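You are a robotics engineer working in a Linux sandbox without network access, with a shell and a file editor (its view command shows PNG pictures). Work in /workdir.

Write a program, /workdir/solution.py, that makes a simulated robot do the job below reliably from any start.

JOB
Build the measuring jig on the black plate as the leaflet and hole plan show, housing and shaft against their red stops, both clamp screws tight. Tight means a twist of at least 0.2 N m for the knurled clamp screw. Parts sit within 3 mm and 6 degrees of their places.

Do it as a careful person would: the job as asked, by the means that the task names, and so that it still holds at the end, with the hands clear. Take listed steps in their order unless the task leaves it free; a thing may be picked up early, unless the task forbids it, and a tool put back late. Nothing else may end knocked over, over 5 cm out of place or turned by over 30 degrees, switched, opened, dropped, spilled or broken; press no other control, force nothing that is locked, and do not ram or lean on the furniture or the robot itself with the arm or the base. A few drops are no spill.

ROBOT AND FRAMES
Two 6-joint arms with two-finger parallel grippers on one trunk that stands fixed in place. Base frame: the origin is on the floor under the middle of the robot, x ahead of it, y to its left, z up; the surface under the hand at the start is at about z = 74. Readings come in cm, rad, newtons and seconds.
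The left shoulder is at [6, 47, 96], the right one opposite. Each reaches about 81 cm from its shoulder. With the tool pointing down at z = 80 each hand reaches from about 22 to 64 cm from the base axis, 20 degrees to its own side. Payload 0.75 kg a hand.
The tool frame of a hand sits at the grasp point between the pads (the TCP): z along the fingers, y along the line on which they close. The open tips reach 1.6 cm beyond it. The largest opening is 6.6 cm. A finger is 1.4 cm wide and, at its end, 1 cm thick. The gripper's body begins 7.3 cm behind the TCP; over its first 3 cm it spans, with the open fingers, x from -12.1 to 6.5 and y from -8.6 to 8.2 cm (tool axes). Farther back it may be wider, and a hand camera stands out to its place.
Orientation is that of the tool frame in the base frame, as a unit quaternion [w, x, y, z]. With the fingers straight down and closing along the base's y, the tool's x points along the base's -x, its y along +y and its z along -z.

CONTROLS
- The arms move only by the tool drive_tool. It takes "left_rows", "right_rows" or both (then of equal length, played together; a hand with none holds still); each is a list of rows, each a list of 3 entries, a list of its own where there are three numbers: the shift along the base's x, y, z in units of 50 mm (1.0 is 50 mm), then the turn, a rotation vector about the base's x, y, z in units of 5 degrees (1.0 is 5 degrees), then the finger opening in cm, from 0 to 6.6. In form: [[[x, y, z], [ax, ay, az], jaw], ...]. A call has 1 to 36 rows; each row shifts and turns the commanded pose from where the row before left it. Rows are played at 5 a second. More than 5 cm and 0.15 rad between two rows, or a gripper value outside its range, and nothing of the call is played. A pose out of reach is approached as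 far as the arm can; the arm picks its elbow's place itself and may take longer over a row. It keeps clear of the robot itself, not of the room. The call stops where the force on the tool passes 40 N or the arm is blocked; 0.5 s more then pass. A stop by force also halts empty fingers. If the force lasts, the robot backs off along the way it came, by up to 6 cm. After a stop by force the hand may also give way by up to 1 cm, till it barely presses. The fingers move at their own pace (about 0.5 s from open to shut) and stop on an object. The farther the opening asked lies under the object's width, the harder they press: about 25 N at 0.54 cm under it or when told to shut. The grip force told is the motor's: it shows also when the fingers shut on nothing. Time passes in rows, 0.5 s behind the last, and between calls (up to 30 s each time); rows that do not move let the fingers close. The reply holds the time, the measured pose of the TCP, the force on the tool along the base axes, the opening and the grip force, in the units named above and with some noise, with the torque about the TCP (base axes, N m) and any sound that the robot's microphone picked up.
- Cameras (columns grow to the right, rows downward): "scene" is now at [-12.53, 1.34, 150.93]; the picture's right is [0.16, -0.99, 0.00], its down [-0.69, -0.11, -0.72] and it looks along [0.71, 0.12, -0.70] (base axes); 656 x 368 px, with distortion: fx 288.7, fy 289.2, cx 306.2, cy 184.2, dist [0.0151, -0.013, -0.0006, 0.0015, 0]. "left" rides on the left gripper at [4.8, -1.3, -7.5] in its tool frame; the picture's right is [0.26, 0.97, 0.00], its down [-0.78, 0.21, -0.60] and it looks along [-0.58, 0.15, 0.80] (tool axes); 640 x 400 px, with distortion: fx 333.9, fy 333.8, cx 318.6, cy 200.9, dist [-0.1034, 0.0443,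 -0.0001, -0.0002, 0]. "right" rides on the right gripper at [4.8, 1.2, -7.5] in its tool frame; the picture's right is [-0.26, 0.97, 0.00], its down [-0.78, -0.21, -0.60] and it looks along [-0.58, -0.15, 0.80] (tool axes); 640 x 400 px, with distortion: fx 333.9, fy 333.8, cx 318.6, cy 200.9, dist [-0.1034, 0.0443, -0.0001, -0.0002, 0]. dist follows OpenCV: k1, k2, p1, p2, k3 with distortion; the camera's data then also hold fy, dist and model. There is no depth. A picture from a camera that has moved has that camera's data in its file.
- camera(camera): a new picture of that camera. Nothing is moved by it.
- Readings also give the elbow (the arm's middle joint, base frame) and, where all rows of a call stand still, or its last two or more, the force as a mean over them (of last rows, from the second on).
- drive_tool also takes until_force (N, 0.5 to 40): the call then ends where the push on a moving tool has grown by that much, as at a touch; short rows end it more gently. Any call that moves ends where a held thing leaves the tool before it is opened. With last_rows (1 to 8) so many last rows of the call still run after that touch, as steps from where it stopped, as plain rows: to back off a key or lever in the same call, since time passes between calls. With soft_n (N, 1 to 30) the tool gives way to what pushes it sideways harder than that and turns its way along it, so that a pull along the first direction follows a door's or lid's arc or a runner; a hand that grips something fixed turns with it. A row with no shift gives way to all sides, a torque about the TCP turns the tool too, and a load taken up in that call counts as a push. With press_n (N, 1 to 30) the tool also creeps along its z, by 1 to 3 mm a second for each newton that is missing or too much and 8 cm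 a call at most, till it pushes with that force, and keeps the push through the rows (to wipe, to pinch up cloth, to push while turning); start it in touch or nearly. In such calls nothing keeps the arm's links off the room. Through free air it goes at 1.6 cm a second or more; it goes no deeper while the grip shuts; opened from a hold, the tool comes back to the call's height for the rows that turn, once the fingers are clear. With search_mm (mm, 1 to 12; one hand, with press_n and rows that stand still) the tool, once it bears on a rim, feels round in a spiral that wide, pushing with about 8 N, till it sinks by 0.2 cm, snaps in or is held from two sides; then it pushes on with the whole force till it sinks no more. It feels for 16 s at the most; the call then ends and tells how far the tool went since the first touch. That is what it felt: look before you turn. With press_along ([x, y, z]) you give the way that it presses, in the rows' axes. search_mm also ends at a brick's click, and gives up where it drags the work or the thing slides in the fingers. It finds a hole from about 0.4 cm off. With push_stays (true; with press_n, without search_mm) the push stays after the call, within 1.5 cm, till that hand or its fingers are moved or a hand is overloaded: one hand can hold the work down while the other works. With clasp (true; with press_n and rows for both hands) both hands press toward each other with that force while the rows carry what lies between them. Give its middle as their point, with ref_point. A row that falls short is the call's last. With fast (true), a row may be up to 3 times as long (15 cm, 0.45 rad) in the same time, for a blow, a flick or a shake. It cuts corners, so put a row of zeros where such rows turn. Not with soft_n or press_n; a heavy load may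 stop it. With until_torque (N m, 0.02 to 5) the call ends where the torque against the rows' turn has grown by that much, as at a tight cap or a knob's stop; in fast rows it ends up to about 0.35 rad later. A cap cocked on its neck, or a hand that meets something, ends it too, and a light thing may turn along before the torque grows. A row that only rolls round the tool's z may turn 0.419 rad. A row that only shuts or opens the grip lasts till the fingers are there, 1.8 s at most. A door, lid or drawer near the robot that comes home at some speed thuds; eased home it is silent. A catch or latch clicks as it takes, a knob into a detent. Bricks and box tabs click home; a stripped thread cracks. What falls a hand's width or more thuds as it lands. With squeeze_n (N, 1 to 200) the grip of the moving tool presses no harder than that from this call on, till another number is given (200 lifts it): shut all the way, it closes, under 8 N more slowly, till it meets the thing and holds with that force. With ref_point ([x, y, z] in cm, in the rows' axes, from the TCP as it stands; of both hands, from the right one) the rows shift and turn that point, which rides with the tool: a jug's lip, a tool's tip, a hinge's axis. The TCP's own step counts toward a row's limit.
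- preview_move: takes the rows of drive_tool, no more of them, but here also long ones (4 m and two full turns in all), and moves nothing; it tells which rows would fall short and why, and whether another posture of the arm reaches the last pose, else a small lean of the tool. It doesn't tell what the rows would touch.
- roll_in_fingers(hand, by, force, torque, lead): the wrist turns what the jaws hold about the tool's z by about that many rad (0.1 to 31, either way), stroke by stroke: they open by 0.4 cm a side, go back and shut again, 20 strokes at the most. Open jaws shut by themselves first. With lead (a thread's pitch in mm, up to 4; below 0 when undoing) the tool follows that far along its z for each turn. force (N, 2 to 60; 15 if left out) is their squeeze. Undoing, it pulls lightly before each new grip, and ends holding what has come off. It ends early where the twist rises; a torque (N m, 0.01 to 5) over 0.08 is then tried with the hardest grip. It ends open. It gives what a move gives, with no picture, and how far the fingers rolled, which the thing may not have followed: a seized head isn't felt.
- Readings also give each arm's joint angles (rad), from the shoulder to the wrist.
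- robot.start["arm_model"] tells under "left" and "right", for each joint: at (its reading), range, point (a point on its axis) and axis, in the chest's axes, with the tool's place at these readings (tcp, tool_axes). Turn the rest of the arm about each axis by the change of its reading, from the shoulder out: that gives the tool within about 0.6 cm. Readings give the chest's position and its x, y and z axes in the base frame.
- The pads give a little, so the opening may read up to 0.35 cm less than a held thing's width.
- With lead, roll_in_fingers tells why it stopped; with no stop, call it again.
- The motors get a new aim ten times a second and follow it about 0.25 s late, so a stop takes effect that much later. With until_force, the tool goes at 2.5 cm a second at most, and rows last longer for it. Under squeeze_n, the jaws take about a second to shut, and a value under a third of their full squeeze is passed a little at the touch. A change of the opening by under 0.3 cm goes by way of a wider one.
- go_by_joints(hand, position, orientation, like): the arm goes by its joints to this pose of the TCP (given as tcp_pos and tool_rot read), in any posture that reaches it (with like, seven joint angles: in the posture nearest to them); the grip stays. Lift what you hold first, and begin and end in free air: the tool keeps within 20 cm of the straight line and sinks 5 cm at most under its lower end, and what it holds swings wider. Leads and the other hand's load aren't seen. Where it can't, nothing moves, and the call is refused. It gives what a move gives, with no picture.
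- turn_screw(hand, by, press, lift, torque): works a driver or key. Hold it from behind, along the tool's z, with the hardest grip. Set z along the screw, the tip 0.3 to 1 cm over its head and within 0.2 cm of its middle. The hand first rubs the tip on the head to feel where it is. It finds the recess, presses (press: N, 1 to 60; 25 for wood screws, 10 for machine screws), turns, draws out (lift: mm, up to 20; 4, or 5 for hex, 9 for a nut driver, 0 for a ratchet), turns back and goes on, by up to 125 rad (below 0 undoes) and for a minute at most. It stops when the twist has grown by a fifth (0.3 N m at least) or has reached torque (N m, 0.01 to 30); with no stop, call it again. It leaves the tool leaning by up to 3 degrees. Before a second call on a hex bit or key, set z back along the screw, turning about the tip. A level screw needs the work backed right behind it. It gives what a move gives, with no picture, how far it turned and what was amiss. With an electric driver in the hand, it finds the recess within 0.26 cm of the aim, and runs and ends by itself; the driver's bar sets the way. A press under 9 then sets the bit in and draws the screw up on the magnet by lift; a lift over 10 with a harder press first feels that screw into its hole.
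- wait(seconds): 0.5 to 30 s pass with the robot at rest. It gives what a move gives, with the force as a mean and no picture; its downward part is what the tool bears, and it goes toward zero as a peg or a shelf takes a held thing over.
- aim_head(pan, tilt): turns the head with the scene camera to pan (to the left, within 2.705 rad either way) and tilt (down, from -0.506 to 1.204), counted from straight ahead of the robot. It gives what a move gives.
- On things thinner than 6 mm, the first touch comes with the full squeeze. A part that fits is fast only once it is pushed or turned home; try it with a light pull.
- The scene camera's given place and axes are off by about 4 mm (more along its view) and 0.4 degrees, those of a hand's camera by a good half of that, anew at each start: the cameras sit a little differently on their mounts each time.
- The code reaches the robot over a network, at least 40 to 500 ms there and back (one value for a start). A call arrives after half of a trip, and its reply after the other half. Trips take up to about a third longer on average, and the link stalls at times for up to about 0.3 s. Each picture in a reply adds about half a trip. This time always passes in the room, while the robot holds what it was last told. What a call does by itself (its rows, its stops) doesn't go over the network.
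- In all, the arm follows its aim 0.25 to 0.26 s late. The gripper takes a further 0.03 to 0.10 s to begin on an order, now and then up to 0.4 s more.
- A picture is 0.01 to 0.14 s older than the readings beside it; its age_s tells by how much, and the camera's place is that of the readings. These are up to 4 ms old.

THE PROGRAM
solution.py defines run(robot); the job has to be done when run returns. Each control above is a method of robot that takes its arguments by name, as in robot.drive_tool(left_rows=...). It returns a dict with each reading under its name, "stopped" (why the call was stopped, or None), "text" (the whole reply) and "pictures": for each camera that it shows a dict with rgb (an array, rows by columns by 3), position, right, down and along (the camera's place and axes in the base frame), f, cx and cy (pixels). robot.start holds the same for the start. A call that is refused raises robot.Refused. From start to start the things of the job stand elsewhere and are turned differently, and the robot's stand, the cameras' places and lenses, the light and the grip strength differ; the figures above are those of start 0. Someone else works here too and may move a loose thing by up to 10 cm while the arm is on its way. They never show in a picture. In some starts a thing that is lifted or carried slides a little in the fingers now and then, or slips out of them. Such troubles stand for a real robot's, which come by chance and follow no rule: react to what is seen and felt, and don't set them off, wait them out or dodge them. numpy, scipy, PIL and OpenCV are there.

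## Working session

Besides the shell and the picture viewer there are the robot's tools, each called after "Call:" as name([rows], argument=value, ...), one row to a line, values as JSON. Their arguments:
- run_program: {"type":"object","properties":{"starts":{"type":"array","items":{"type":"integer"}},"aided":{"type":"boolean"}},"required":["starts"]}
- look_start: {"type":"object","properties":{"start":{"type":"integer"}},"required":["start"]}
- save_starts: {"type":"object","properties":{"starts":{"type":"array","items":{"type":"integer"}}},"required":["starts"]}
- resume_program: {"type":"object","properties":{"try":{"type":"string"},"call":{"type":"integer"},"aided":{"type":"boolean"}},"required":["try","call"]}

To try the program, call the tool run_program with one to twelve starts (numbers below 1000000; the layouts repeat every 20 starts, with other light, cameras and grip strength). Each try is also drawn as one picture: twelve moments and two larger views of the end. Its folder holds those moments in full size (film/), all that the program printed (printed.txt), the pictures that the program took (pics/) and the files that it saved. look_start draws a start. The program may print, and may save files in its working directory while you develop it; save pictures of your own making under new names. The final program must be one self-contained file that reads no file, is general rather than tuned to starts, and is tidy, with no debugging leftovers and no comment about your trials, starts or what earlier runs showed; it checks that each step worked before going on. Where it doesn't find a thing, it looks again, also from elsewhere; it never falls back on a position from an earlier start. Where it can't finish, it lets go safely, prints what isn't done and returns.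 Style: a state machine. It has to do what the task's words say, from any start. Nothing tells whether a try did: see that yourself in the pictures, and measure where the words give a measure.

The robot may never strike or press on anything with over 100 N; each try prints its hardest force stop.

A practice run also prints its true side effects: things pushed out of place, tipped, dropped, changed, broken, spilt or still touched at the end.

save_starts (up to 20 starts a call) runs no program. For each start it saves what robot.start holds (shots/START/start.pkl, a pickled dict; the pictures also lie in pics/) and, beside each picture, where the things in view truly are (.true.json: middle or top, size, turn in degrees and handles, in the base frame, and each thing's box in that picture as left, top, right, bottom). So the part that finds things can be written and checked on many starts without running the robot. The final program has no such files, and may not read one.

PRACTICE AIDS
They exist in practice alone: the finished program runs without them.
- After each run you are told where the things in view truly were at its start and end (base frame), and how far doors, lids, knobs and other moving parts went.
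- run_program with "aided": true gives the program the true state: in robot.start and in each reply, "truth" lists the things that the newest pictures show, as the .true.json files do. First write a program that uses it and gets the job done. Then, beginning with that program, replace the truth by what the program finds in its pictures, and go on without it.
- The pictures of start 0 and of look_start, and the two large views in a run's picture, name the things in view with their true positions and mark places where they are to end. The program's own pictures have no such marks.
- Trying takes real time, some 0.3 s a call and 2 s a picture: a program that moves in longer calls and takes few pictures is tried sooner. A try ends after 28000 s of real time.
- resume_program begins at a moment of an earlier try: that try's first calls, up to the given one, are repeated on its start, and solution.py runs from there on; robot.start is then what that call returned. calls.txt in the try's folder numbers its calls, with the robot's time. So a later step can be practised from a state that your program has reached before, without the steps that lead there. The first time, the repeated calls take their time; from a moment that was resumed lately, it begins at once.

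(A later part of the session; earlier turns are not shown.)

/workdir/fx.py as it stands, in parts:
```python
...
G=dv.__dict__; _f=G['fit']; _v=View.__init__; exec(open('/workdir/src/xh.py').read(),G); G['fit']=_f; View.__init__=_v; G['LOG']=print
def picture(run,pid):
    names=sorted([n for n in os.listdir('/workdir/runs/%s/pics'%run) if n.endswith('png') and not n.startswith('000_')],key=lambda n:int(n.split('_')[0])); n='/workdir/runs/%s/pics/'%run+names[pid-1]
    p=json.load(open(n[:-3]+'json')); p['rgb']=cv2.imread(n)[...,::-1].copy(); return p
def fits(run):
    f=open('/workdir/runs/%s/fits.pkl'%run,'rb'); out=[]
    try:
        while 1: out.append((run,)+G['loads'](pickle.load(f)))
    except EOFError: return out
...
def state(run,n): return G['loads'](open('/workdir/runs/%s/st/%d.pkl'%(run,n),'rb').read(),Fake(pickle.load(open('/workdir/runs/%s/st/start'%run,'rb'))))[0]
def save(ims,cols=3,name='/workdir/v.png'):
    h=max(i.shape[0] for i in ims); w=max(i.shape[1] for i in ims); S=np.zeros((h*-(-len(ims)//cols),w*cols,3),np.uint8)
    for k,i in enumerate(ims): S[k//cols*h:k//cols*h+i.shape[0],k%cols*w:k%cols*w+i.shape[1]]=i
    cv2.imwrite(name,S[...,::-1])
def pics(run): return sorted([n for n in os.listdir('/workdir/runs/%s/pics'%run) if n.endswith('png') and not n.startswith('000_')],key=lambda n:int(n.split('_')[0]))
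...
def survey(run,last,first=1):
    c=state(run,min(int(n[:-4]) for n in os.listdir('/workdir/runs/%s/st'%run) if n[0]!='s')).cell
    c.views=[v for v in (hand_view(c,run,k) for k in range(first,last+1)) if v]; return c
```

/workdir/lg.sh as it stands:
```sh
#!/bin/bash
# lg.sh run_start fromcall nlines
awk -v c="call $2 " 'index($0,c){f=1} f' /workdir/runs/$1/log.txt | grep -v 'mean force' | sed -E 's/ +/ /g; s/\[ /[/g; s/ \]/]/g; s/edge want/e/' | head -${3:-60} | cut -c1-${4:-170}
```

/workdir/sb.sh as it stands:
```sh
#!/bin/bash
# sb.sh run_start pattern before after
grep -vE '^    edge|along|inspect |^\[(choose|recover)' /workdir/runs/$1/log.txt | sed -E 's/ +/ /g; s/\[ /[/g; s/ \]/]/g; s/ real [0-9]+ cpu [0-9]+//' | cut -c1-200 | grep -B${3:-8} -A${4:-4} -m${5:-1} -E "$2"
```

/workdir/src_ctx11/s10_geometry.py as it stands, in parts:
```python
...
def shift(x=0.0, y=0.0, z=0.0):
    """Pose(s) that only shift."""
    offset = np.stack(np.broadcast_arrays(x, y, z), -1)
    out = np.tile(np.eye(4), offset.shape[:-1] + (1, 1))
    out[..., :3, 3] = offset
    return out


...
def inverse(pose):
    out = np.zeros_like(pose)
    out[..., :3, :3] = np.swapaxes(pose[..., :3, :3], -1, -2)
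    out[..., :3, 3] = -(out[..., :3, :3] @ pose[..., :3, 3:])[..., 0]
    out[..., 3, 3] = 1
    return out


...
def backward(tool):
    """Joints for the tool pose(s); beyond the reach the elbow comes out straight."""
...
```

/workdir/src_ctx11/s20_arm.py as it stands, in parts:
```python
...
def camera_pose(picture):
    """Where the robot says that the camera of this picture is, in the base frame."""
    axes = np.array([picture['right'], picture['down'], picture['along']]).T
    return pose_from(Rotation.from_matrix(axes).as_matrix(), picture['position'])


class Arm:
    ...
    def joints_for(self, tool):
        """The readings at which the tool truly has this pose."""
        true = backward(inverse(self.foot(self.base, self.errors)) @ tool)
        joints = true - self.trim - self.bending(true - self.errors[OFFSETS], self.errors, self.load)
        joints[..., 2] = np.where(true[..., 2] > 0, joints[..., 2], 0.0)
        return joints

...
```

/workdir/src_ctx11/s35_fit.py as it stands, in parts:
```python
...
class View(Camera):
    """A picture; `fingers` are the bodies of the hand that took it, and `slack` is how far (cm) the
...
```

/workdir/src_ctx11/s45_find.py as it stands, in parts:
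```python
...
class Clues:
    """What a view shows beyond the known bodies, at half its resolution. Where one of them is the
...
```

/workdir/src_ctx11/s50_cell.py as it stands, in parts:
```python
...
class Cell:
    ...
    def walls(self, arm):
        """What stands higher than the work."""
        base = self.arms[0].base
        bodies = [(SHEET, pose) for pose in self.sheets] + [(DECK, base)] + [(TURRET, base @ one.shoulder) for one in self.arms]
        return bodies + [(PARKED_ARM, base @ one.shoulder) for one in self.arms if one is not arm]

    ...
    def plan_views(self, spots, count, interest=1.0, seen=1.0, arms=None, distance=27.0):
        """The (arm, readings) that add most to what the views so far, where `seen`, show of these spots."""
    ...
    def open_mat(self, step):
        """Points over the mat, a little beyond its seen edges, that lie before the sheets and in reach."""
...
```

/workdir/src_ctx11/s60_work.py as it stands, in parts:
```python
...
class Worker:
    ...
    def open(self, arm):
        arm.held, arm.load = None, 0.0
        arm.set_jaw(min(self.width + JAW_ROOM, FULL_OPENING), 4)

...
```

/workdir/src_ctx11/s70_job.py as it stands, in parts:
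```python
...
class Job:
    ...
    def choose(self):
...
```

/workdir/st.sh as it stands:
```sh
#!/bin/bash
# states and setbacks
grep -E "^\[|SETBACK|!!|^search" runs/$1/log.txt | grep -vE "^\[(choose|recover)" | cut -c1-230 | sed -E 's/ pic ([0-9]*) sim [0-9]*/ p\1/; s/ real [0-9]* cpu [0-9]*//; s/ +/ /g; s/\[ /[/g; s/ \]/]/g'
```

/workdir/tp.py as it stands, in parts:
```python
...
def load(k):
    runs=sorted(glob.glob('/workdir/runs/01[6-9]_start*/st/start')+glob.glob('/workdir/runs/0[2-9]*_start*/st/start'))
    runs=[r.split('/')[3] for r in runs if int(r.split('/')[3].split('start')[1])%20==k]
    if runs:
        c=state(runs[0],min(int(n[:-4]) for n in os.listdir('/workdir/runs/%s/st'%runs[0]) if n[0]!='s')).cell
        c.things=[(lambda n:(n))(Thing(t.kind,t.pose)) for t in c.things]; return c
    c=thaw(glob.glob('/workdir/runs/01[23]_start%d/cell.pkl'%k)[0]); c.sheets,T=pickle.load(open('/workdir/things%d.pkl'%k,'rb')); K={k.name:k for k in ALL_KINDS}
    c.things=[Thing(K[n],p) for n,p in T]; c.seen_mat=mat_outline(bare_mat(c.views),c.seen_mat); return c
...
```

View /workdir/v.png

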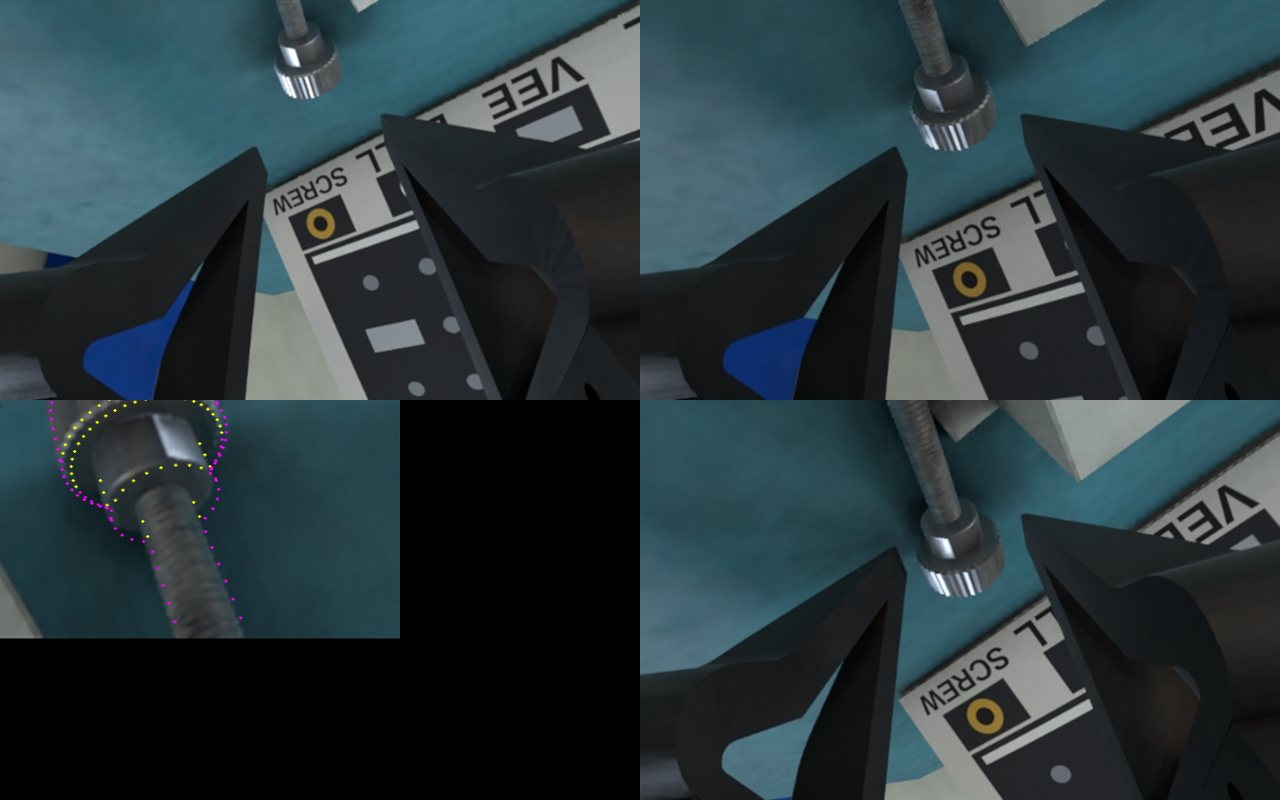

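```bash
cd /workdir; for r in 12 36 35 33; do echo "== $r"; ./sb.sh 018_start$r 'no proper hold' 9 1 2 | grep -vE "sync|trim|inspect|apart"; done; echo; ./sb.sh 018_start12 'not well seated' 12 22 | grep -vE "sync|trim|inspect|apart";
```

```text
== 12
[fetch] call 793 pic 134 sim 1349 strap [12.48 -39.52 -1.56] > the mat right cost 8.0 lean 2d w1.8
 locate ['0.94', '0.93', '0.93'] [-0.62 0.26 0.63 -0.48 0.33 -0.21] [12.42 -39.51 -2.]
 locate ['0.95', '0.83', '0.94', '0.94'] [-0.4 -0.1 0.69 -0.54 0.49 -0.02] [12.38 -39.52 -1.93]
 locate ['0.94', '0.95', '0.95'] [0.59 0.2 -1.71 3.19 -0.87 0.25] [12.44 -39.5 -2.1]
 grip [-0.95 -0. 2.2 -0. -1.02 -0.] 0.0 1.8
SETBACK the fingers have no proper hold of the strap
 truth [12.4 -39.6 -1.5] yaw 7.0 tilt 0 est-true [0.89 1.41 -0.36]
--
[fetch] call 830 pic 142 sim 1421 strap [12.39 -40.31 -1.53] > the mat right cost 8.2 lean 6c w1.8
 locate ['0.89', '0.86', '0.85'] [-0.67 0.41 0.92 0.35 0.22 -0.] [12.33 -40.31 -1.94]
 locate ['0.91', '0.80', '0.88', '0.88'] [-0.5 0.21 1.09 -0.08 0.44 -0.] [12.28 -40.29 -1.83]
 locate ['0.91', '0.91'] [1.21 0.05 -2.63 5.24 -0.22 0.08] [12.4 -40.29 -2.09]
 grip [-0.81 -0. 3.32 -0. -0.55 -0.] 0.0 1.8
SETBACK the fingers have no proper hold of the strap
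 truth [12.4 -40.4 -1.5] yaw 4.0 tilt 0 est-true [0.6 1.55 0.14]
== 36
 confirm 0.97 26.3 [-0.03 -0.49 -0.11 -0.15 -0.12 -0.35] []
 truth [3. -3. 3.7] yaw -90.0 tilt 0 est-true [-0.04 -0.47 -0.11]
[fetch] call 686 pic 116 sim 1219 strap [19.13 -17.19 -1.59] > D4 right cost 3.9 lean 22d w1.8
 locate ['0.96', '0.96', '0.96'] [-0.7 0.24 -0.07 -1.08 0.86 -0.09] [19.07 -17.15 -2.1]
 locate ['0.97', '0.86', '0.98', '0.98'] [-0.07 0.1 0.26 0.03 -0.04 -0.02] [19.06 -17.14 -2.07]
 locate ['0.98', '0.99', '1.00'] [0.06 0.03 -0.32 0.01 -0.02 -0.01] [19.07 -17.14 -2.1]
 grip [-2.45 0. 5.47 -0. 0.14 0.] 0.0 1.8
SETBACK the fingers have no proper hold of the strap
 truth [19.1 -17.2 -1.5] yaw 131.0 tilt 0 est-true [2.2 3.77 1.11]
== 35
 locate ['0.93', '0.96', '0.97'] [-0.69 1.01 0.16 -0.62 0.14 -0.22] [1.34 -44.12 -0.99]
 locate ['0.94', '0.97', '0.98'] [-0.1 -0.09 0.24 -0.03 0.01 0.] [1.33 -44.13 -0.96]
 locate ['0.95', '0.98', '0.98'] [0.1 0.03 0.1 -0.04 0.01 -0.] [1.34 -44.13 -0.95]
 grip [-1.16 -0. 0.46 0. -0.34 -0.] 2.33 2.4
 truth [1.4 -44.1 -0.8] yaw -13.0 tilt 0 est-true [-0.57 -0.3 -1.55]
[put] call 635 pic 101 sim 963 lean 11d
 !! 637 stopped (right hand): the held thing left the tool; the commanded pose is now the measured one {'stopped (right hand)': 'the held thing left the tool; the commanded pose is now the measured on
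SETBACK the fingers have no proper hold of the shaft
 truth [1.4 -44.1 -0.8] yaw -13.0 tilt 0 est-true [-18.8 318.4 53.31]
== 33
[fetch] call 1231 pic 185 sim 2236 clamp screw [15.23 -5.54 -1.09] > the mat left cost 12.3 lean 31c w2.6
 locate ['0.70'] [0.57 -0.29 -0.33 0.37 0.6 0.42] [16.42 -6.42 -0.91]
 locate ['0.72', '0.17'] [0.26 -0.1 -0.04 0.28 0.41 0.12] [16.45 -6.43 -0.91]
 locate ['0.75'] [-0.41 0.19 0.29 0.25 0.38 0.15] [16.4 -6.41 -0.88]
 grip [1.78 0. 0.94 0. 1.24 -0.] 2.45 2.6
SETBACK the fingers have no proper hold of the clamp screw
 

 missed
 no rings 25
 in hand 0.75 0.75 15.1 [-0.09 -0.05 -0.12 -0.02 0.08 0.02] 2.49
 strap 0.00 0.0 [0. 0. 0. 0. 0. 0.]
 missed
 no rings 25
 in hand 0.78 0.78 15.6 [-0.52 -0.14 -0.4 0.1 0.56 -0.19] 2.48
 strap 0.00 0.0 [0. 0. 0. 0. 0. 0.]
 pressed 0.23 [0.33 0.42 2.34 0.61 -0.04 0.88]
 no rings 25
 confirm 0.56 8.5 [-0.84 0.15 -0.03 -0.17 -1.47 0.] []
 locate ['0.61', '0.59', '0.57'] [-3.88 0.2 -0.8 -0.08 -2.94 -0.03] [-3.36 3.01 4.95]
SETBACK the clamp screw is not well seated at D4
 
[fetch] call 1399 pic 207 sim 2440 clamp screw [-3.28 3.02 3.52] > D4 left cost 0.0 lean 3d w2.6
 locate ['0.58', '0.88', '0.90'] [4.16 0.03 -0.39 -0.53 2.98 -0.] [-2.94 3.01 4.92]
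 locate ['0.88', '0.35', '0.93', '0.94'] [-0.27 -0.01 -0.67 -0. 0. 0.] [-2.97 3.01 4.85]
 locate ['0.91', '0.95', '0.96'] [-0.15 -0.05 -0.44 -0. -0. 0.] [-2.98 3.01 4.8]
 grip [-1.42 0. 0.88 0. -0.22 -0.] 2.51 2.6
 
[put] call 1416 pic 210 sim 2463 lean 0c
```

```bash
cd /workdir; export OPENBLAS_NUM_THREADS=1; for a in "12 793" "12 830" "36 686" "33 1231"; do set -- $a; echo == $a; ./lg.sh 018_start$1 $2 22 150 | awk '/\[(put|recover)/{exit} {print}' | grep -E "^ e |grip"; done; ./lg.sh 018_start12 868 12 150 | head -3;  ./st.sh 018_start12 | grep -A3 "call 830"; cat > t.py <<'E'
from fx import *
save([picture('018_start12',136)['rgb'],picture('018_start12',137)['rgb'],picture('018_start36',119)['rgb'],picture('018_start33',188)['rgb']],2)
E
python3 t.py
```

```text
== 12 793
 e [2.44 0.77 -1.1] left [0.47 -0.08 -1.08 0.02 0.06 -0.] F [1.7, 0.7, -0.3] dq [-0.79 -1.81 3.85 1.1 -6.18 -1.73] True 0.0
 grip [-0.95 -0. 2.2 -0. -1.02 -0.] 0.0 1.8
== 12 830
 e [-0.41 -0.75 -4.28] left [-1.18 -0.59 -0.96 -0.18 0.51 -0.01] F [-0.3, 0.1, 2.4] dq [-0.41 6.08 -8.52 0.2 13.27 -1.67] True 0.0
 e [-1.18 -0.59 -0.96] left [-0.39 -0.25 -0.79 -0.03 -0.05 0.02] F [2.5, 0.9, -1.6] dq [-0.27 -6.05 11.31 -0.28 -9.28 0.17] True 0.0
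 grip [-0.81 -0. 3.32 -0. -0.55 -0.] 0.0 1.8
== 36 686
 e [-3.09 -4.35 -8.42] left [-0.29 -1.18 -7.04 -0.03 0.18 0.32] F [-2.0, -2.1, -0.5] dq [-1.53 12.87 -2.79 1.39 -4.75 -3.67] True 0.0
 e [-0.29 -1.18 -7.04] left [-0.69 -2.03 -6.9 -0.39 0.21 0.26] F [-0.4, -0.2, 0.0] dq [-0.74 13.15 -2.43 -2.52 -0.7 -2.82] True 0.0
 e [-0.69 -2.03 -6.9] left [-2.34 -3.01 -7.29 -0.58 0.37 -0.31] F [7.3, 8.0, -0.3] dq [-0.04 10.54 4.15 -1.95 3.11 6.78] True 0.0
 grip [-2.45 0. 5.47 -0. 0.14 0.] 0.0 1.8
== 33 1231
 e [0.46 -0.51 -4.03] left [0.43 -0.24 2.65 0.06 0.05 -0.] F [-7.9, 7.5, 1.7] dq [-0.08 -7.74 8.54 1.37 -6.13 -1.02] True 0.0
 e [0.43 -0.24 2.65] left [2.57 -1.6 3.85 -0.38 -0.57 0.06] F [1.6, -2.2, -3.7] dq [0.12 -3.16 -1.44 3.02 -10.63 -2.55] True 0.0
 e [2.57 -1.6 3.85] left [-0.97 0.73 -0.73 0.29 0.59 0.1] F [10.9, -10.5, -4.2] dq [0.7 0.63 -1.6 -4.23 8.35 1.26] True 0.0
 e [-0.97 0.73 -0.73] left [1.9 -1.49 4.25 -0.03 -0.02 0.18] F [-3.9, 2.8, -1.4] dq [-0.45 2.65 -18.3 2.38 10.53 -4.39] True 0.0
 e [1.9 -1.49 4.25] left [-2.42 2.01 -4.29 0.88 1.07 0.2] F [-1.1, 1.3, -4.3] dq [-0.17 -0.39 10.94 0.49 2.09 -2.84] True 0.0
 e [-2.42 2.01 -4.29] left [-0.92 0.3 -1.77 0.43 0.7 0.13] F [-0.8, 0.8, 1.6] dq [-0.03 4.31 -5.33 -2.76 7.99 -0.2] True 0.0
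 grip [1.78 0. 0.94 0. 1.24 -0.] 2.45 2.6
 e [-0.03 0.02 10.] left [0.65 -0.76 -0.13 -0.41 -0.41 -0.13] F [-0.5, 0.9, -5.9] dq [0.21 -2.74 8.51 -1.62 -13.92 2.28] False 0.0
 e [0.65 -0.76 10.] left [1.19 -1.7 0.99 -0.68 -0.6 -0.14] F [-1.4, 2.5, -4.9] dq [-0.16 0.31 -1.03 -2.42 -9.19 1.74] False 0.0
 e [1.19 -1.7 10.] left [1.63 -2.02 2.78 -0.81 -0.8 -0.21] F [0.9, -0.4, -5.4] dq [-0.16 -4.55 4.07 -2.02 -14.27 2.53] False 0.0
 e [1.63 -2.02 10.] left [0.87 -1.58 3.21 -0.67 -0.61 -0.07] F [4.4, -3.5, -5.0] dq [-0.72 -4.97 1.87 -0.54 -6.44 -1.06] False 0.0
 e [0.87 -1.58 10.] left [-0.67 -0.47 -2.32 -0.23 0.01 -0.09] F [12.6, -10.9, -4.3] dq [-0.33 5.31 -3.86 -3.66 1.84 1.72] False 0.0
[choose] call 868 pic 150 sim 1491 real 1970 cpu 64 
[fetch] call 868 pic 150 sim 1491 real 1970 cpu 65 strap [18.42 -26.06 -1.52] > the mat right cost 13.6 lean 12d w1.8
 sync True [-2.56 2.78 -3.23 -0.76 -0.78 -2.88] [-1.37 5.04 4.72 0.15 -2.32 -3.13 0.81 -1.05 -2.34 4.71 -2. 0.3]
[fetch] call 830 p142 strap [12.39 -40.31 -1.53] > the mat right cost 8.2 lean 6c w1.8
SETBACK the fingers have no proper hold of the strap
[search] call 845 p145 
search 0 2 [] []
```

View /workdir/v.png

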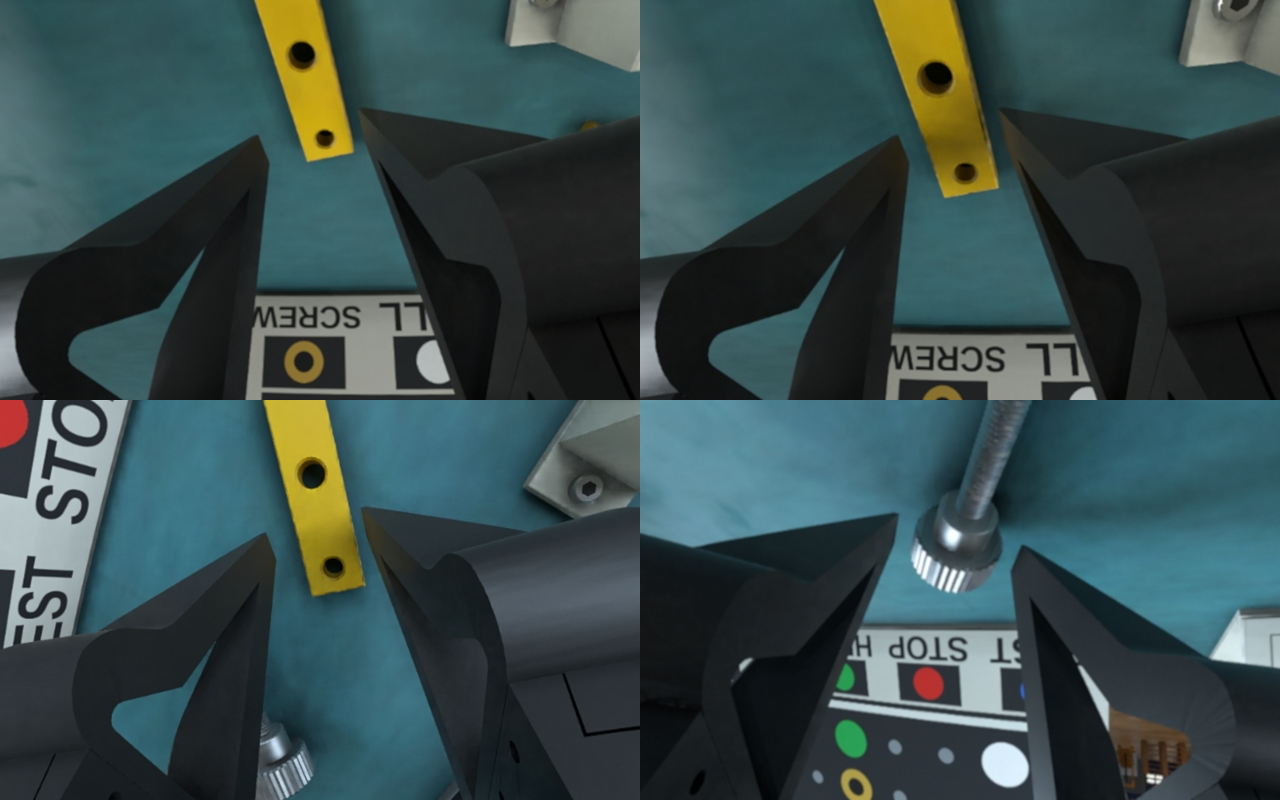

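```bash
cd /workdir; cat > sk.py <<'E'
import sys,re
# screw insertions in short
for r in sys.argv[1:]:
    on=False
    for l in open('/workdir/runs/%s/log.txt'%r):
        w=l.replace('[',' ').replace(']',' ').split()
        if l.startswith('[fetch'): scr='clamp screw' in l and 'the mat' not in l; tag=l.split('>')[1].split()[:2]
        if l.startswith('[put'): on=scr; on and print('\n'+r[4:],w[2],*tag,w[-1],end=': ')
        elif l.startswith('['): on=False
        if not on or not w: continue
        if w[0]=='trim': print('T',end='')
        elif w[0]=='no': print('n',end='')
        elif w[0]=='in': print(' h%s(%s,%s)'%(w[3][1:],w[5],w[9]),end='')
        elif w[0]=='strap': print(' s%s(%.1f,%.1f)'%(w[2],float(w[3]),float(w[4])),end='')
        elif w[0]=='missed': print(' MISS',end=' ')
        elif w[0]=='pressed': print(' P%s'%w[1],end=' ')
        elif w[0]=='SETBACK': print('**',l[8:50].strip(),end=' ')
print()
E
python3 sk.py 018_start{2,10,12,21,26,27,33,35,23,36,38}
```

```text
start2 1101 B6 right 40c: n h.80(0.05,0.22) s3.0(-0.3,-1.0) MISS n h.81(0.01,0.37) s4.2(-0.3,-2.0) MISS n h.78(-0.08,0.65) s3.0(0.0,-1.9) MISS n h.77(-0.03,0.76) s3.2(-1.6,-1.3) MISS n h.74(0.01,0.67) s3.3(-1.2,-2.0) P0.32 n
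start2 1636 D4 right 45c: n h.77(-0.23,0.73) s0.5(0.5,-2.0) P0.26 n
start10 1001 B6 right 56d: T h.78(-0.51,-0.12) s12.0(0.4,0.3) P-0.06 T
start10 1591 D4 right 56d: T h.70(-0.31,-0.01) s17.0(0.0,-0.6) P0.06 T
start12 1074 B6 right 23c: n h.79(0.05,-0.62) s12.6(0.3,-0.3) P-0.02 n
start12 1343 D4 right 56c: n h.78(0.11,-0.33) s0.0(0.0,0.0) MISS n h.75(-0.09,0.08) s0.0(0.0,0.0) MISS n h.78(-0.52,0.56) s0.0(0.0,0.0) P0.23 n** the clamp screw is not well seated at D4 
start12 1416 D4 left 0c: T h.92(0.18,0.29) s16.4(-0.1,-0.3) MISS T h.85(-0.16,-0.83) s15.7(-0.1,-0.9) P0.40 T
start21 912 B6 right 56d: T h.77(-0.19,0.01) s23.2(0.4,-0.2) P0.28 T
start21 1186 D4 right 56d: T h.81(-0.65,-0.37) s18.9(-0.1,-0.2) P0.25 T
start26 946 B6 right 56d: T h.83(-0.08,-0.2) s18.2(1.5,0.2) P0.24 T
start26 1497 D4 right 40c: n h.82(0.15,0.02) s3.7(-0.4,1.0) P0.17 n
start27 844 B6 right 56d: T h.81(-0.24,-0.37) s23.4(1.0,0.3) P-0.15 T
start27 1186 D4 right 34c: T h.79(0.21,-0.02) s4.7(-0.1,-1.6) P0.31 T
start33 888 B6 left 56d: T h.79(-0.42,-0.23) s13.6(0.6,0.6) MISS T h.73(0.08,0.31) s13.6(0.0,0.6) MISS T h.71(-0.01,-0.22) s13.2(0.3,-0.6) MISS T h.78(0.63,-5.04) s13.1(-0.8,-0.5) MISS T h.78(0.24,-8.73) s12.8(-0.9,-0.6)** the strap at B6 has shifted 
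start33 1031 B6 left 56d: T h.82(-0.14,-0.11) s14.0(1.0,0.1) P0.36 T
start33 1359 D4 left 56d: T h.78(0.01,-0.6) s10.8(-0.5,-1.1) P0.24 T
start35 919 B6 right 56d: T h.81(0.56,-0.17) s13.0(1.2,0.2) P0.37 T
start35 1228 D4 right 40c: T h.87(0.2,-0.19) s2.9(-0.3,-0.7) P0.17 T
start23 956 B6 right 56d: T h.87(0.16,-0.05) s14.2(-0.1,0.6) P0.25 T
start23 1220 D4 right 56c: n h.87(0.34,0.4) s0.0(0.0,0.0) MISS n h.86(0.02,0.07) s0.0(0.0,0.0) MISS n h.84(-0.02,-0.06) s0.0(0.0,0.0) P0.30 n
start36 780 B6 right 40c: n h.79(0.32,0.1) s3.4(-0.1,-0.8) MISS n h.73(0.01,0.26) s4.9(1.0,-1.0) MISS n h.79(-0.25,5.25) s5.9(2.7,-1.1) MISS n h.66(0.05,0.58) s5.1(4.4,-1.4)** the strap at B6 has shifted 
start36 917 B6 left 56d: T h.78(0.22,-0.26) s15.3(0.8,-0.5) P0.31 T
start36 1150 D4 right 40c: n h.80(-0.,-0.06) s0.0(0.0,0.0) P0.24 n
start38 852 B6 right 56d: T h.76(-0.17,-0.15) s22.1(0.5,0.7) P0.19 T
start38 1144 D4 right 40c: T h.82(0.26,0.09) s4.4(-0.7,-0.4) P0.37 T
```

```bash
cd /workdir; for a in "36 780" "33 888" "2 1101"; do set -- $a; echo == $a; ./lg.sh 018_start$1 $2 220 150 | awk '/\[(recover|choose)/{exit} /along/{printf "%s:(%s %s h%s) ",$2,$4,$5,$7; next} /missed|pressed/{print; next}' | sed -E 's/0\././g'; done
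```

```text
== 36 780
-.12:(-.02 .13 h.17) -.12:(-.08 .10 h.12) -.03:(.02 .08 h.11) .06:(.16 .13 h.10) .15:(.22 .16 h.10) .24:(.39 .12 h.11)  missed
-.22:(-.19 .03 h.18) -.22:(-.11 .02 h.10) -.22:(-.12 .00 h.10) -.13:(-.05 -.03 h.09) -.04:(-.01 -.04 h.08) .05:(.19 .20 h.06) .14:(.35 .21 h.03)  missed
-.12:(-.04 -.08 h.13) -.12:(-.05 -.23 h.12) -.03:(.03 -.07 h.08) .06:(.24 .02 h.08) .15:(.29 -.05 h.09) .24:(.37 .08 h.07)  missed
== 33 888
-.12:(-.17 .13 h.05) -.12:(-.12 .14 h.04) -.03:(-.06 .20 h.03) .06:(-.02 .20 h.03) .15:(.02 .15 h.01) .24:(.23 .14 h.01)  missed
-.22:(-.26 .11 h.07) -.22:(-.25 .16 h.07) -.13:(-.18 .23 h.05) -.04:(-.07 .25 h.03) .05:(.06 .31 h.05) .14:(.10 .23 h.06) .23:(.21 .23 h.05)  missed
-.12:(-.12 .15 h.07) -.12:(-.05 .12 h.06) -.03:(.07 .01 h.07) .06:(.11 .03 h.06) .15:(.21 .10 h.05) .24:(.27 .12 h.04)  missed
-.30:(-.20 -.01 h.19) -.30:(-.19 -.21 h.15) -.21:(-.16 .10 h.15) -.12:(-.01 .05 h.16) -.03:(.10 -.03 h.13) .06:(.15 .09 h.08) .15:(.24 .12 h.08) .24:(.30 .12 h.07)  missed
== 2 1101
-.12:(.06 .33 h-.00) -.12:(.04 .33 h.00) -.03:(.14 .10 h.02) .06:(.16 .21 h.01) .15:(.31 .23 h.02)  missed
-.22:(-.08 .08 h.02) -.22:(-.04 -.01 h.03) -.13:(-.03 .09 h.03) -.04:(.10 .23 h.01) .05:(.17 .25 h.00) .14:(.29 .14 h.01) .23:(.41 .08 h-.02)  missed
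-.12:(.06 -.30 h.03) -.12:(-.04 -.14 h.02) -.03:(.22 -.26 h.01) .06:(.31 -.30 h.03)  missed
-.30:(-.32 .01 h.03) -.30:(-.10 -.27 h.02) -.21:(-.04 -.17 h.02) -.12:(.08 -.06 h.01) -.03:(.14 -.16 h.00) .06:(.20 -.13 h.01) .15:(.34 .18 h-.02)  missed
-.12:(.05 -.34 h.01) -.12:(.02 -.59 h-.01) -.03:(.12 .16 h-.17) -.03:(-.08 .03 h-.64)  pressed .32 [-.38 -.1 3.25 -.2 .39 -.32]
```

```bash
cd /workdir; for r in 2 10 12 21 26 27 33 35 23 36 38; do echo -n "$r: "; grep -E "confirm.*\] \[ *-?[0-9.]+ +-?[0-9.]+ +-?[0-9.]+ *\]|inspect housing" runs/018_start$r/log.txt | sed -E 's/.*(confirm|inspect).*\] \[(.*)\]/\1 \2/' | awk '{printf "%s(%.1f %.1f %.1f) ",substr($1,1,1),$2,$3,$4}'; echo -n " shaft "; grep -E "inspect shaft" runs/018_start$r/log.txt | sed -E 's/.*\] \[(.*)\]/\1/' | awk '{printf "%.1f ",$1}'; echo; done
```

```text
2: c(-1.7 -1.8 -0.3) i(-1.8 -1.7 -0.7) i(-1.9 -1.8 -0.7) i(-1.2 -1.1 -0.8) i(-1.3 -1.1 -1.0) i(-1.3 -1.2 -0.9) i(-1.3 -1.0 -1.0) i(-1.3 -1.0 -0.9) i(-1.4 -0.9 -1.2)  shaft -0.9 -0.1 -0.1 -0.7 -0.3 -1.2 -0.3 -0.4 -0.2 
10: c(-0.7 -0.1 -0.8) i(0.2 0.8 -1.0) i(0.2 0.7 -0.7) i(0.4 1.2 -0.6) i(0.5 1.0 -0.2)  shaft -0.8 -1.7 -1.7 -1.5 
12: c(-0.9 -1.0 -0.5) i(-0.9 -0.9 -0.6) i(-0.9 -0.9 -0.6) i(-1.0 -1.0 -0.6) i(-1.7 -1.5 -0.8) i(-1.4 -1.1 -0.8) i(-1.3 -1.0 -0.7) i(-1.3 -1.0 -0.6)  shaft -1.5 -1.1 -1.3 -1.7 -1.1 -1.5 -0.7 
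21: c(-1.5 -1.4 -1.1) i(-1.4 -1.1 -1.0) i(-1.3 -1.2 -0.8) i(-1.2 -1.1 -0.8) i(-1.4 -1.2 -0.9) i(-1.3 -1.1 -0.5) i(-1.4 -1.1 -0.9)  shaft -0.9 -0.2 -0.7 -0.8 -0.7 -0.4 -0.4 
26: c(-1.1 -1.2 -2.2) c(-0.1 0.0 -0.4) i(-0.2 -0.2 -0.8) i(-0.2 -0.2 -0.5) i(-0.5 0.3 -1.1) i(-0.6 0.3 -1.4) i(-0.6 0.3 -1.4) i(-0.6 0.4 -1.0)  shaft -1.0 -0.7 -0.7 -0.4 -0.7 -0.4 -0.3 
27: c(-0.8 -0.4 -0.3) i(-0.8 -0.2 -0.1) i(-0.9 -0.5 -0.2) i(-0.4 0.1 -0.0) i(-0.5 0.1 -0.1) i(-0.5 -0.0 0.1)  shaft -0.4 -0.7 -0.8 -0.8 -0.3 
33: c(-0.9 -0.7 -0.1) i(-1.1 -0.7 0.3) i(-1.0 -0.8 0.0) i(-1.0 -1.9 0.8) i(-1.0 -1.9 0.9) i(-0.9 -1.9 0.8) i(-1.0 -1.9 0.8) i(-0.8 -1.8 1.2)  shaft -0.4 -0.3 -0.5 -0.1 -0.2 -0.5 0.2 -0.4 -0.3 
35: c(-0.2 -0.6 0.4) i(-0.3 -0.6 -0.0) i(-0.4 -0.8 0.2) i(-0.1 -0.1 0.2) i(-0.1 0.1 0.1)  shaft -0.7 -1.7 -1.8 -1.8 
23: c(-0.9 -1.6 -0.3) i(-0.9 -1.4 -0.5) i(-0.8 -1.3 -0.5) i(-0.5 -1.0 -0.5) i(-0.5 -0.8 -0.6)  shaft -1.1 -0.2 -0.4 -0.5 
36: c(-1.0 -1.3 0.1) i(-1.0 -1.3 -0.1) i(-0.9 -1.0 -0.2) i(-0.9 -1.0 -0.3) i(-0.8 -1.1 -0.6) i(-0.7 -1.1 -0.4) i(-0.6 -0.8 -0.4) i(-0.7 -0.7 -0.2)  shaft -1.6 -1.7 -1.6 -1.6 -1.0 -1.4 -1.4 
38: c(-0.1 -0.1 -0.1) i(-0.2 -0.2 -0.4) i(-0.2 -0.5 0.1) i(0.3 0.3 0.1) i(0.2 0.5 -0.1)  shaft -0.8 -1.0 -1.1 -0.5 
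```

```bash
cd /workdir; export OPENBLAS_NUM_THREADS=1; cat > t.py <<'E'
from fx import *
import tracemalloc,functools
tracemalloc.start()
big={}
def wrap(name,owner=None):
    f=getattr(owner,name) if owner else G[name]
    def g(*a,**k):
        tracemalloc.reset_peak(); b=tracemalloc.get_traced_memory()[0]; o=f(*a,**k); big[name]=max(big.get(name,0),(tracemalloc.get_traced_memory()[1]-b)/1e6); return o
    if owner: setattr(owner,name,g)
    else: G[name]=g
for n in ('clearance','hidden','strain','distance_to'): wrap(n)
j=state('018_start29',460); j.choose(); print(big)
c=survey('018_start29',20); big.clear()
for n in ('best_pose','bare_mat','find_things'): wrap(n)
wrap('__init__',Clues)
print('held',tracemalloc.get_traced_memory()[0]/1e6)
clues=[Clues(v,c.seen_mat,c.walls(v.arm)) for v in c.views]; print('held',tracemalloc.get_traced_memory()[0]/1e6)
G['LOG']=lambda *a,**k:0
G['bare_mat'](c.views); G['find_things'](clues,[],np.zeros(2),np.array([45.,75])); print(big)
tracemalloc.reset_peak(); b=tracemalloc.get_traced_memory()[0]; c.plan_views(c.open_mat(3.5),10); print('plan',(tracemalloc.get_traced_memory()[1]-b)/1e6)
st=pickle.load(open('runs/018_start29/st/start','rb')); p=st['pictures']['scene']; v=View(p,camera_pose(p)); G['find_plate'](v,74); G['find_sheets'](v,shift(46,5,76)); print(big)
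E
timeout 500 python3 t.py; cat src/s30_view.py | sed -n 1,75p; sed -n 1,70p src/s35_fit.py
```

```text
{'strain': 1.359448, 'distance_to': 0.546184, 'clearance': 492.533893, 'hidden': 3.077406}
held 92.433575
held 167.349212
{'__init__': 26.693594, 'bare_mat': 26.45841, 'hidden': 0.065016, 'find_things': 10.458439}
plan 31.129256
{'__init__': 26.693594, 'bare_mat': 26.45841, 'hidden': 10.957174, 'find_things': 10.458439, 'clearance': 15.723654, 'best_pose': 67.879232}


# ---------------------------------------------------------------------------------------------
# Pictures, and the plate's ringed holes as the measure for all cameras
# ---------------------------------------------------------------------------------------------

PITCH = 3.0
HOLES = {row + str(column + 1): np.array([(2 - r) * PITCH, (4 - column) * PITCH, 0.0])
         for r, row in enumerate('ABCDE') for column in range(9)}
THREADED = ('B6', 'D4')
PLAIN_HOLES = np.array([at for name, at in HOLES.items() if name not in THREADED])
RING_STEP = 0.04


def sample(image, pixels):
    """The image's values at these (..., 2) sub-pixel places."""
    flat = pixels.reshape(-1, 2).astype(np.float32)
    padded = np.pad(flat, ((0, -len(flat) % 512 + 512), (0, 0))).reshape(-1, 512, 2)
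    values = cv2.remap(image, padded, None, cv2.INTER_LINEAR, borderMode=cv2.BORDER_REPLICATE)
    return values.reshape((-1,) + image.shape[2:])[:len(flat)].reshape(pixels.shape[:-1] + image.shape[2:])


def peak_offset(before, at, after):
    """Where the parabola through three samples peaks, counted from the middle one."""
    return np.clip((before - after) / np.minimum(2 * (before - 2 * at + after), -1e-9), -0.5, 0.5)


class Camera:
    """A lens at a pose in the world."""

    def __init__(self, picture, pose):
        self.pose = pose
        self.size = np.array(picture['rgb'].shape[1::-1])
        self.focal = np.array([picture['f'], picture.get('fy', picture['f'])])
        self.centre = np.array([picture['cx'], picture['cy']])
        self.distortion = np.array(picture.get('dist', np.zeros(5)))

    def pixels(self, points, pose=None):
        pose = self.pose if pose is None else pose
        local = inverse(pose)[:3].astype(points.dtype)
        local = local[:, :3] @ points.reshape(-1, 3).T + local[:, 3:]
        x, y = np.clip(local[:2] / np.maximum(local[2], 1e-3), -4, 4)
        (k1, k2, p1, p2, k3), (fx, fy), (cx, cy) = self.distortion.tolist(), self.focal.tolist(), self.centre.tolist()
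        square = np.minimum(x * x + y * y, 2.5)
        scale = 1 + square * (k1 + square * (k2 + square * k3)) + 2 * (p2 * x + p1 * y)
        pixels = np.array([(x * scale + p2 * square) * fx + cx, (y * scale + p1 * square) * fy + cy])
        return pixels.T.reshape(points.shape[:-1] + (2,))

    def inside(self, pixels, margin=2):
        (width, height), x, y = self.size - 1 - margin, pixels[..., 0], pixels[..., 1]
        return (x >= margin) & (x <= width) & (y >= margin) & (y <= height)

    def rays(self, pixels):
        matrix = np.array([[self.focal[0], 0, self.centre[0]], [0, self.focal[1], self.centre[1]], [0, 0, 1]])
        flat = cv2.undistortPoints(np.array(pixels, float).reshape(-1, 1, 2), matrix, self.distortion)[:, 0]
        return unit(np.c_[flat, np.ones(len(flat))]) @ self.pose[:3, :3].T

    def on_level(self, pixels, height):
        """Where the rays through these pixels come down to this height."""
        rays = self.rays(pixels)
        return place(self.pose) + rays * ((height - self.pose[Z, 3]) / np.minimum(rays[:, Z], -1e-3))[:, None]


def ring_template():
    radius = length(grid(*[np.arange(-18, 19) * RING_STEP] * 2)).reshape(37, 37)
    return cv2.GaussianBlur(np.select([radius < 0.48, radius < 0.64], [0, 1], 0.25).astype(np.float32), (0, 0), 1.3)


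RING = ring_template()


def find_rings(view, pose, holes, reach):
    """The holes whose rings show within `reach` of where they should, and their pixels."""
    half = 18 + int(reach / RING_STEP)
    patch = grid(*[np.arange(-half, half + 1) * RING_STEP] * 2, [0]).reshape(2 * half + 1, 2 * half + 1, 3)


# ---------------------------------------------------------------------------------------------
# Fitting shapes to the edges in pictures
# ---------------------------------------------------------------------------------------------

def ramp(values, low, high):
    return np.clip((values - low) / (high - low), 0, 1)


def hidden(bodies, eye, points, grow=0.05):
    """Which points have one of the (shape, pose) bodies between them and the eye."""
    covered = np.zeros(len(points), bool)
    for shape, pose in bodies:
        local = apply(inverse(pose), np.vstack([eye, points]))
        sight = local[1:] - local[0]
        nearest = np.clip(sight @ (shape.centre - local[0]) / (sight * sight).sum(1), 0, 1)
        near = length(local[0] + nearest[:, None] * sight - shape.centre) < shape.radius + grow
        if near.any():
            covered[near] |= shape.entry(local[0], sight[near], grow) < 1 - (3 * grow + 0.1) / length(sight[near])
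    return covered


class View(Camera):
    """A picture; `fingers` are the bodies of the hand that took it, and `slack` is how far (cm) the
    picture may be out of line with others."""

    def __init__(self, picture, pose, fingers=(), slack=0.04):
        super().__init__(picture, pose)
        self.rgb, self.fingers, self.slack = picture['rgb'], list(fingers), slack
        self.grey = cv2.cvtColor(self.rgb, cv2.COLOR_RGB2GRAY).astype(np.float32)
        self.smooth = cv2.GaussianBlur(self.rgb.astype(np.float32), (0, 0), 0.7)

    def shows(self, points, bodies=(), margin=3):
        seen = self.inside(self.pixels(points), margin)
        seen[seen] = ~(hidden(self.fingers, place(self.pose), points[seen], 0.1)
                       | hidden(bodies, place(self.pose), points[seen]))
        return seen

    def contrast(self, profiles):
        """Strength of the steps along colour profiles; a change of hue counts more than one of shade."""
        mean = profiles.mean(-2, keepdims=True) + 12
        steps = (profiles[..., 2:, :] - profiles[..., :-2, :]) / length(mean)[..., None]
        shade = (steps * unit(mean)).sum(-1)
        return np.sqrt(shade ** 2 + 6 * np.maximum((steps * steps).sum(-1) - shade ** 2, 0))


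class HandView(View):
    """A picture from a hand's camera. It follows later changes of the arm's calibration."""

    def __init__(self, arm):
        self.picture = arm.robot.camera(camera=arm.side)['pictures'][arm.side]
        arm.joints = backward(inverse(arm.shoulder) @ camera_pose(self.picture) @ inverse(arm.mount))
        self.arm, self.joints, self.opening = arm, arm.joints, arm.opening
        super().__init__(self.picture, np.eye(4))
        self.update()

    def update(self):
        self.tool = self.arm.tool(self.joints)
        self.pose, self.fingers = self.tool @ self.arm.lens(), finger_bodies(self.tool, self.opening)


class Edges:
    """The edge points of a posed shape that one view shows."""

    def __init__(self, view, shape, pose, bodies):
        index, across, outline = shape.edges(apply(inverse(pose), place(view.pose)[None])[0])
        seen = view.shows(apply(pose, shape.points[index]), bodies)
        index, self.view, self.outline = index[seen], view, outline[seen]
        self.points, self.across = shape.points[index], across[seen]
```

```bash
cd /workdir; export OPENBLAS_NUM_THREADS=1; cat > t.py <<'E'
from fx import *
import glob
for r,n,hi in (('018_start36',686,705),('018_start2',1439,1453),('018_start2',1588,1605),('018_start12',793,812)):
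    j=state(r,n); j.inspection_due=False; j.choose(); m=j.move; arm=m.arm
    f=[f for f in fits(r) if n<f[1]<=hi and len(f[4])==3][-1]; pid=f[4][-1][0]; p=picture(r,pid)
    q=backward(inverse(arm.shoulder)@camera_pose(p)@inverse(arm.mount)); arm.trim=np.zeros(6)
    print(r,q.round(3).tolist(),'planned',arm.joints_for(m.tool).round(3).tolist(), arm.errors[:6].round(3).tolist())
st=pickle.load(open('runs/018_start36/st/start','rb')); print(st['arm_model']['right']['range'])
for d in glob.glob('runs/018_*'):
    r=d.split('/')[1]; j=state(r,min(int(n[:-4]) for n in os.listdir(d+'/st') if n[0]!='s')); mx={}
    for n in pics(r):
        side=n[:-4].split('_')[1]
        if side=='scene': continue
        p=json.load(open(d+'/pics/'+n[:-3]+'json')); arm=[a for a in j.cell.arms if a.side==side][0]
        mx.setdefault(side,[]).append(backward(inverse(arm.shoulder)@camera_pose(p)@inverse(arm.mount))[1])
    print(r,{k:(np.sort(v)[-3:].round(3).tolist(), round([a for a in j.cell.arms if a.side==k][0].errors[1],3)) for k,v in mx.items()})
E
timeout 500 python3 t.py
```

```text
018_start36 [0.783, 1.411, 0.35, -0.374, 1.407, -1.449] planned [0.782, 1.389, 0.413, -0.377, 1.355, -1.424] [-0.001, 0.003, 0.005, -0.02, -0.002, 0.012]
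018_start2 [0.141, 1.427, 0.268, -0.149, 1.137, 0.545] planned [0.155, 1.352, 0.49, -0.217, 0.959, 0.602] [0.033, 0.008, -0.005, -0.064, -0.054, 0.043]
018_start2 [0.061, 1.27, 0.651, 0.167, 0.812, 0.364] planned [0.066, 1.273, 0.646, 0.149, 0.812, 0.398] [0.033, 0.008, -0.005, -0.064, -0.054, 0.043]
018_start12 [0.242, 1.192, 0.747, -0.042, 1.228, 0.116] planned [0.236, 1.187, 0.762, -0.03, 1.202, 0.101] [-0.002, -0.001, -0.002, -0.013, 0.001, 0.037]
[[-3.05433, 3.05433], [-1.81514, 1.22173], [0.0, 0.0], [0.03491, 3.10669], [-3.05433, 3.05433], [-1.8326, 2.19911], [-3.05433, 3.05433]]
018_start29 {'left': ([1.243, 1.276, 1.313], np.float64(-0.005)), 'right': ([1.072, 1.078, 1.107], np.float64(0.001))}
018_start2 {'left': ([1.289, 1.327, 1.339], np.float64(0.003)), 'right': ([1.416, 1.421, 1.427], np.float64(0.008))}
018_start33 {'left': ([1.369, 1.381, 1.388], np.float64(0.005)), 'right': ([1.228, 1.27, 1.299], np.float64(0.002))}
018_start21 {'left': ([1.294, 1.317, 1.377], np.float64(0.004)), 'right': ([1.234, 1.315, 1.367], np.float64(-0.002))}
018_start10 {'left': ([1.331, 1.346, 1.402], np.float64(0.012)), 'right': ([1.313, 1.335, 1.377], np.float64(0.003))}
018_start23 {'left': ([1.285, 1.329, 1.363], np.float64(0.005)), 'right': ([1.195, 1.197, 1.197], np.float64(0.002))}
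018_start36 {'left': ([1.272, 1.287, 1.363], np.float64(-0.004)), 'right': ([1.344, 1.378, 1.411], np.float64(0.003))}
018_start38 {'left': ([1.307, 1.372, 1.412], np.float64(0.004)), 'right': ([1.286, 1.287, 1.307], np.float64(0.0))}
018_start26 {'left': ([1.242, 1.299, 1.315], np.float64(0.006)), 'right': ([1.256, 1.317, 1.357], np.float64(-0.008))}
018_start12 {'left': ([1.295, 1.309, 1.366], np.float64(0.011)), 'right': ([1.254, 1.297, 1.355], np.float64(-0.001))}
018_start27 {'left': ([1.316, 1.337, 1.38], np.float64(-0.011)), 'right': ([1.255, 1.256, 1.321], np.float64(-0.006))}
018_start35 {'left': ([1.255, 1.267, 1.342], np.float64(0.006)), 'right': ([1.257, 1.268, 1.333], np.float64(-0.001))}
```

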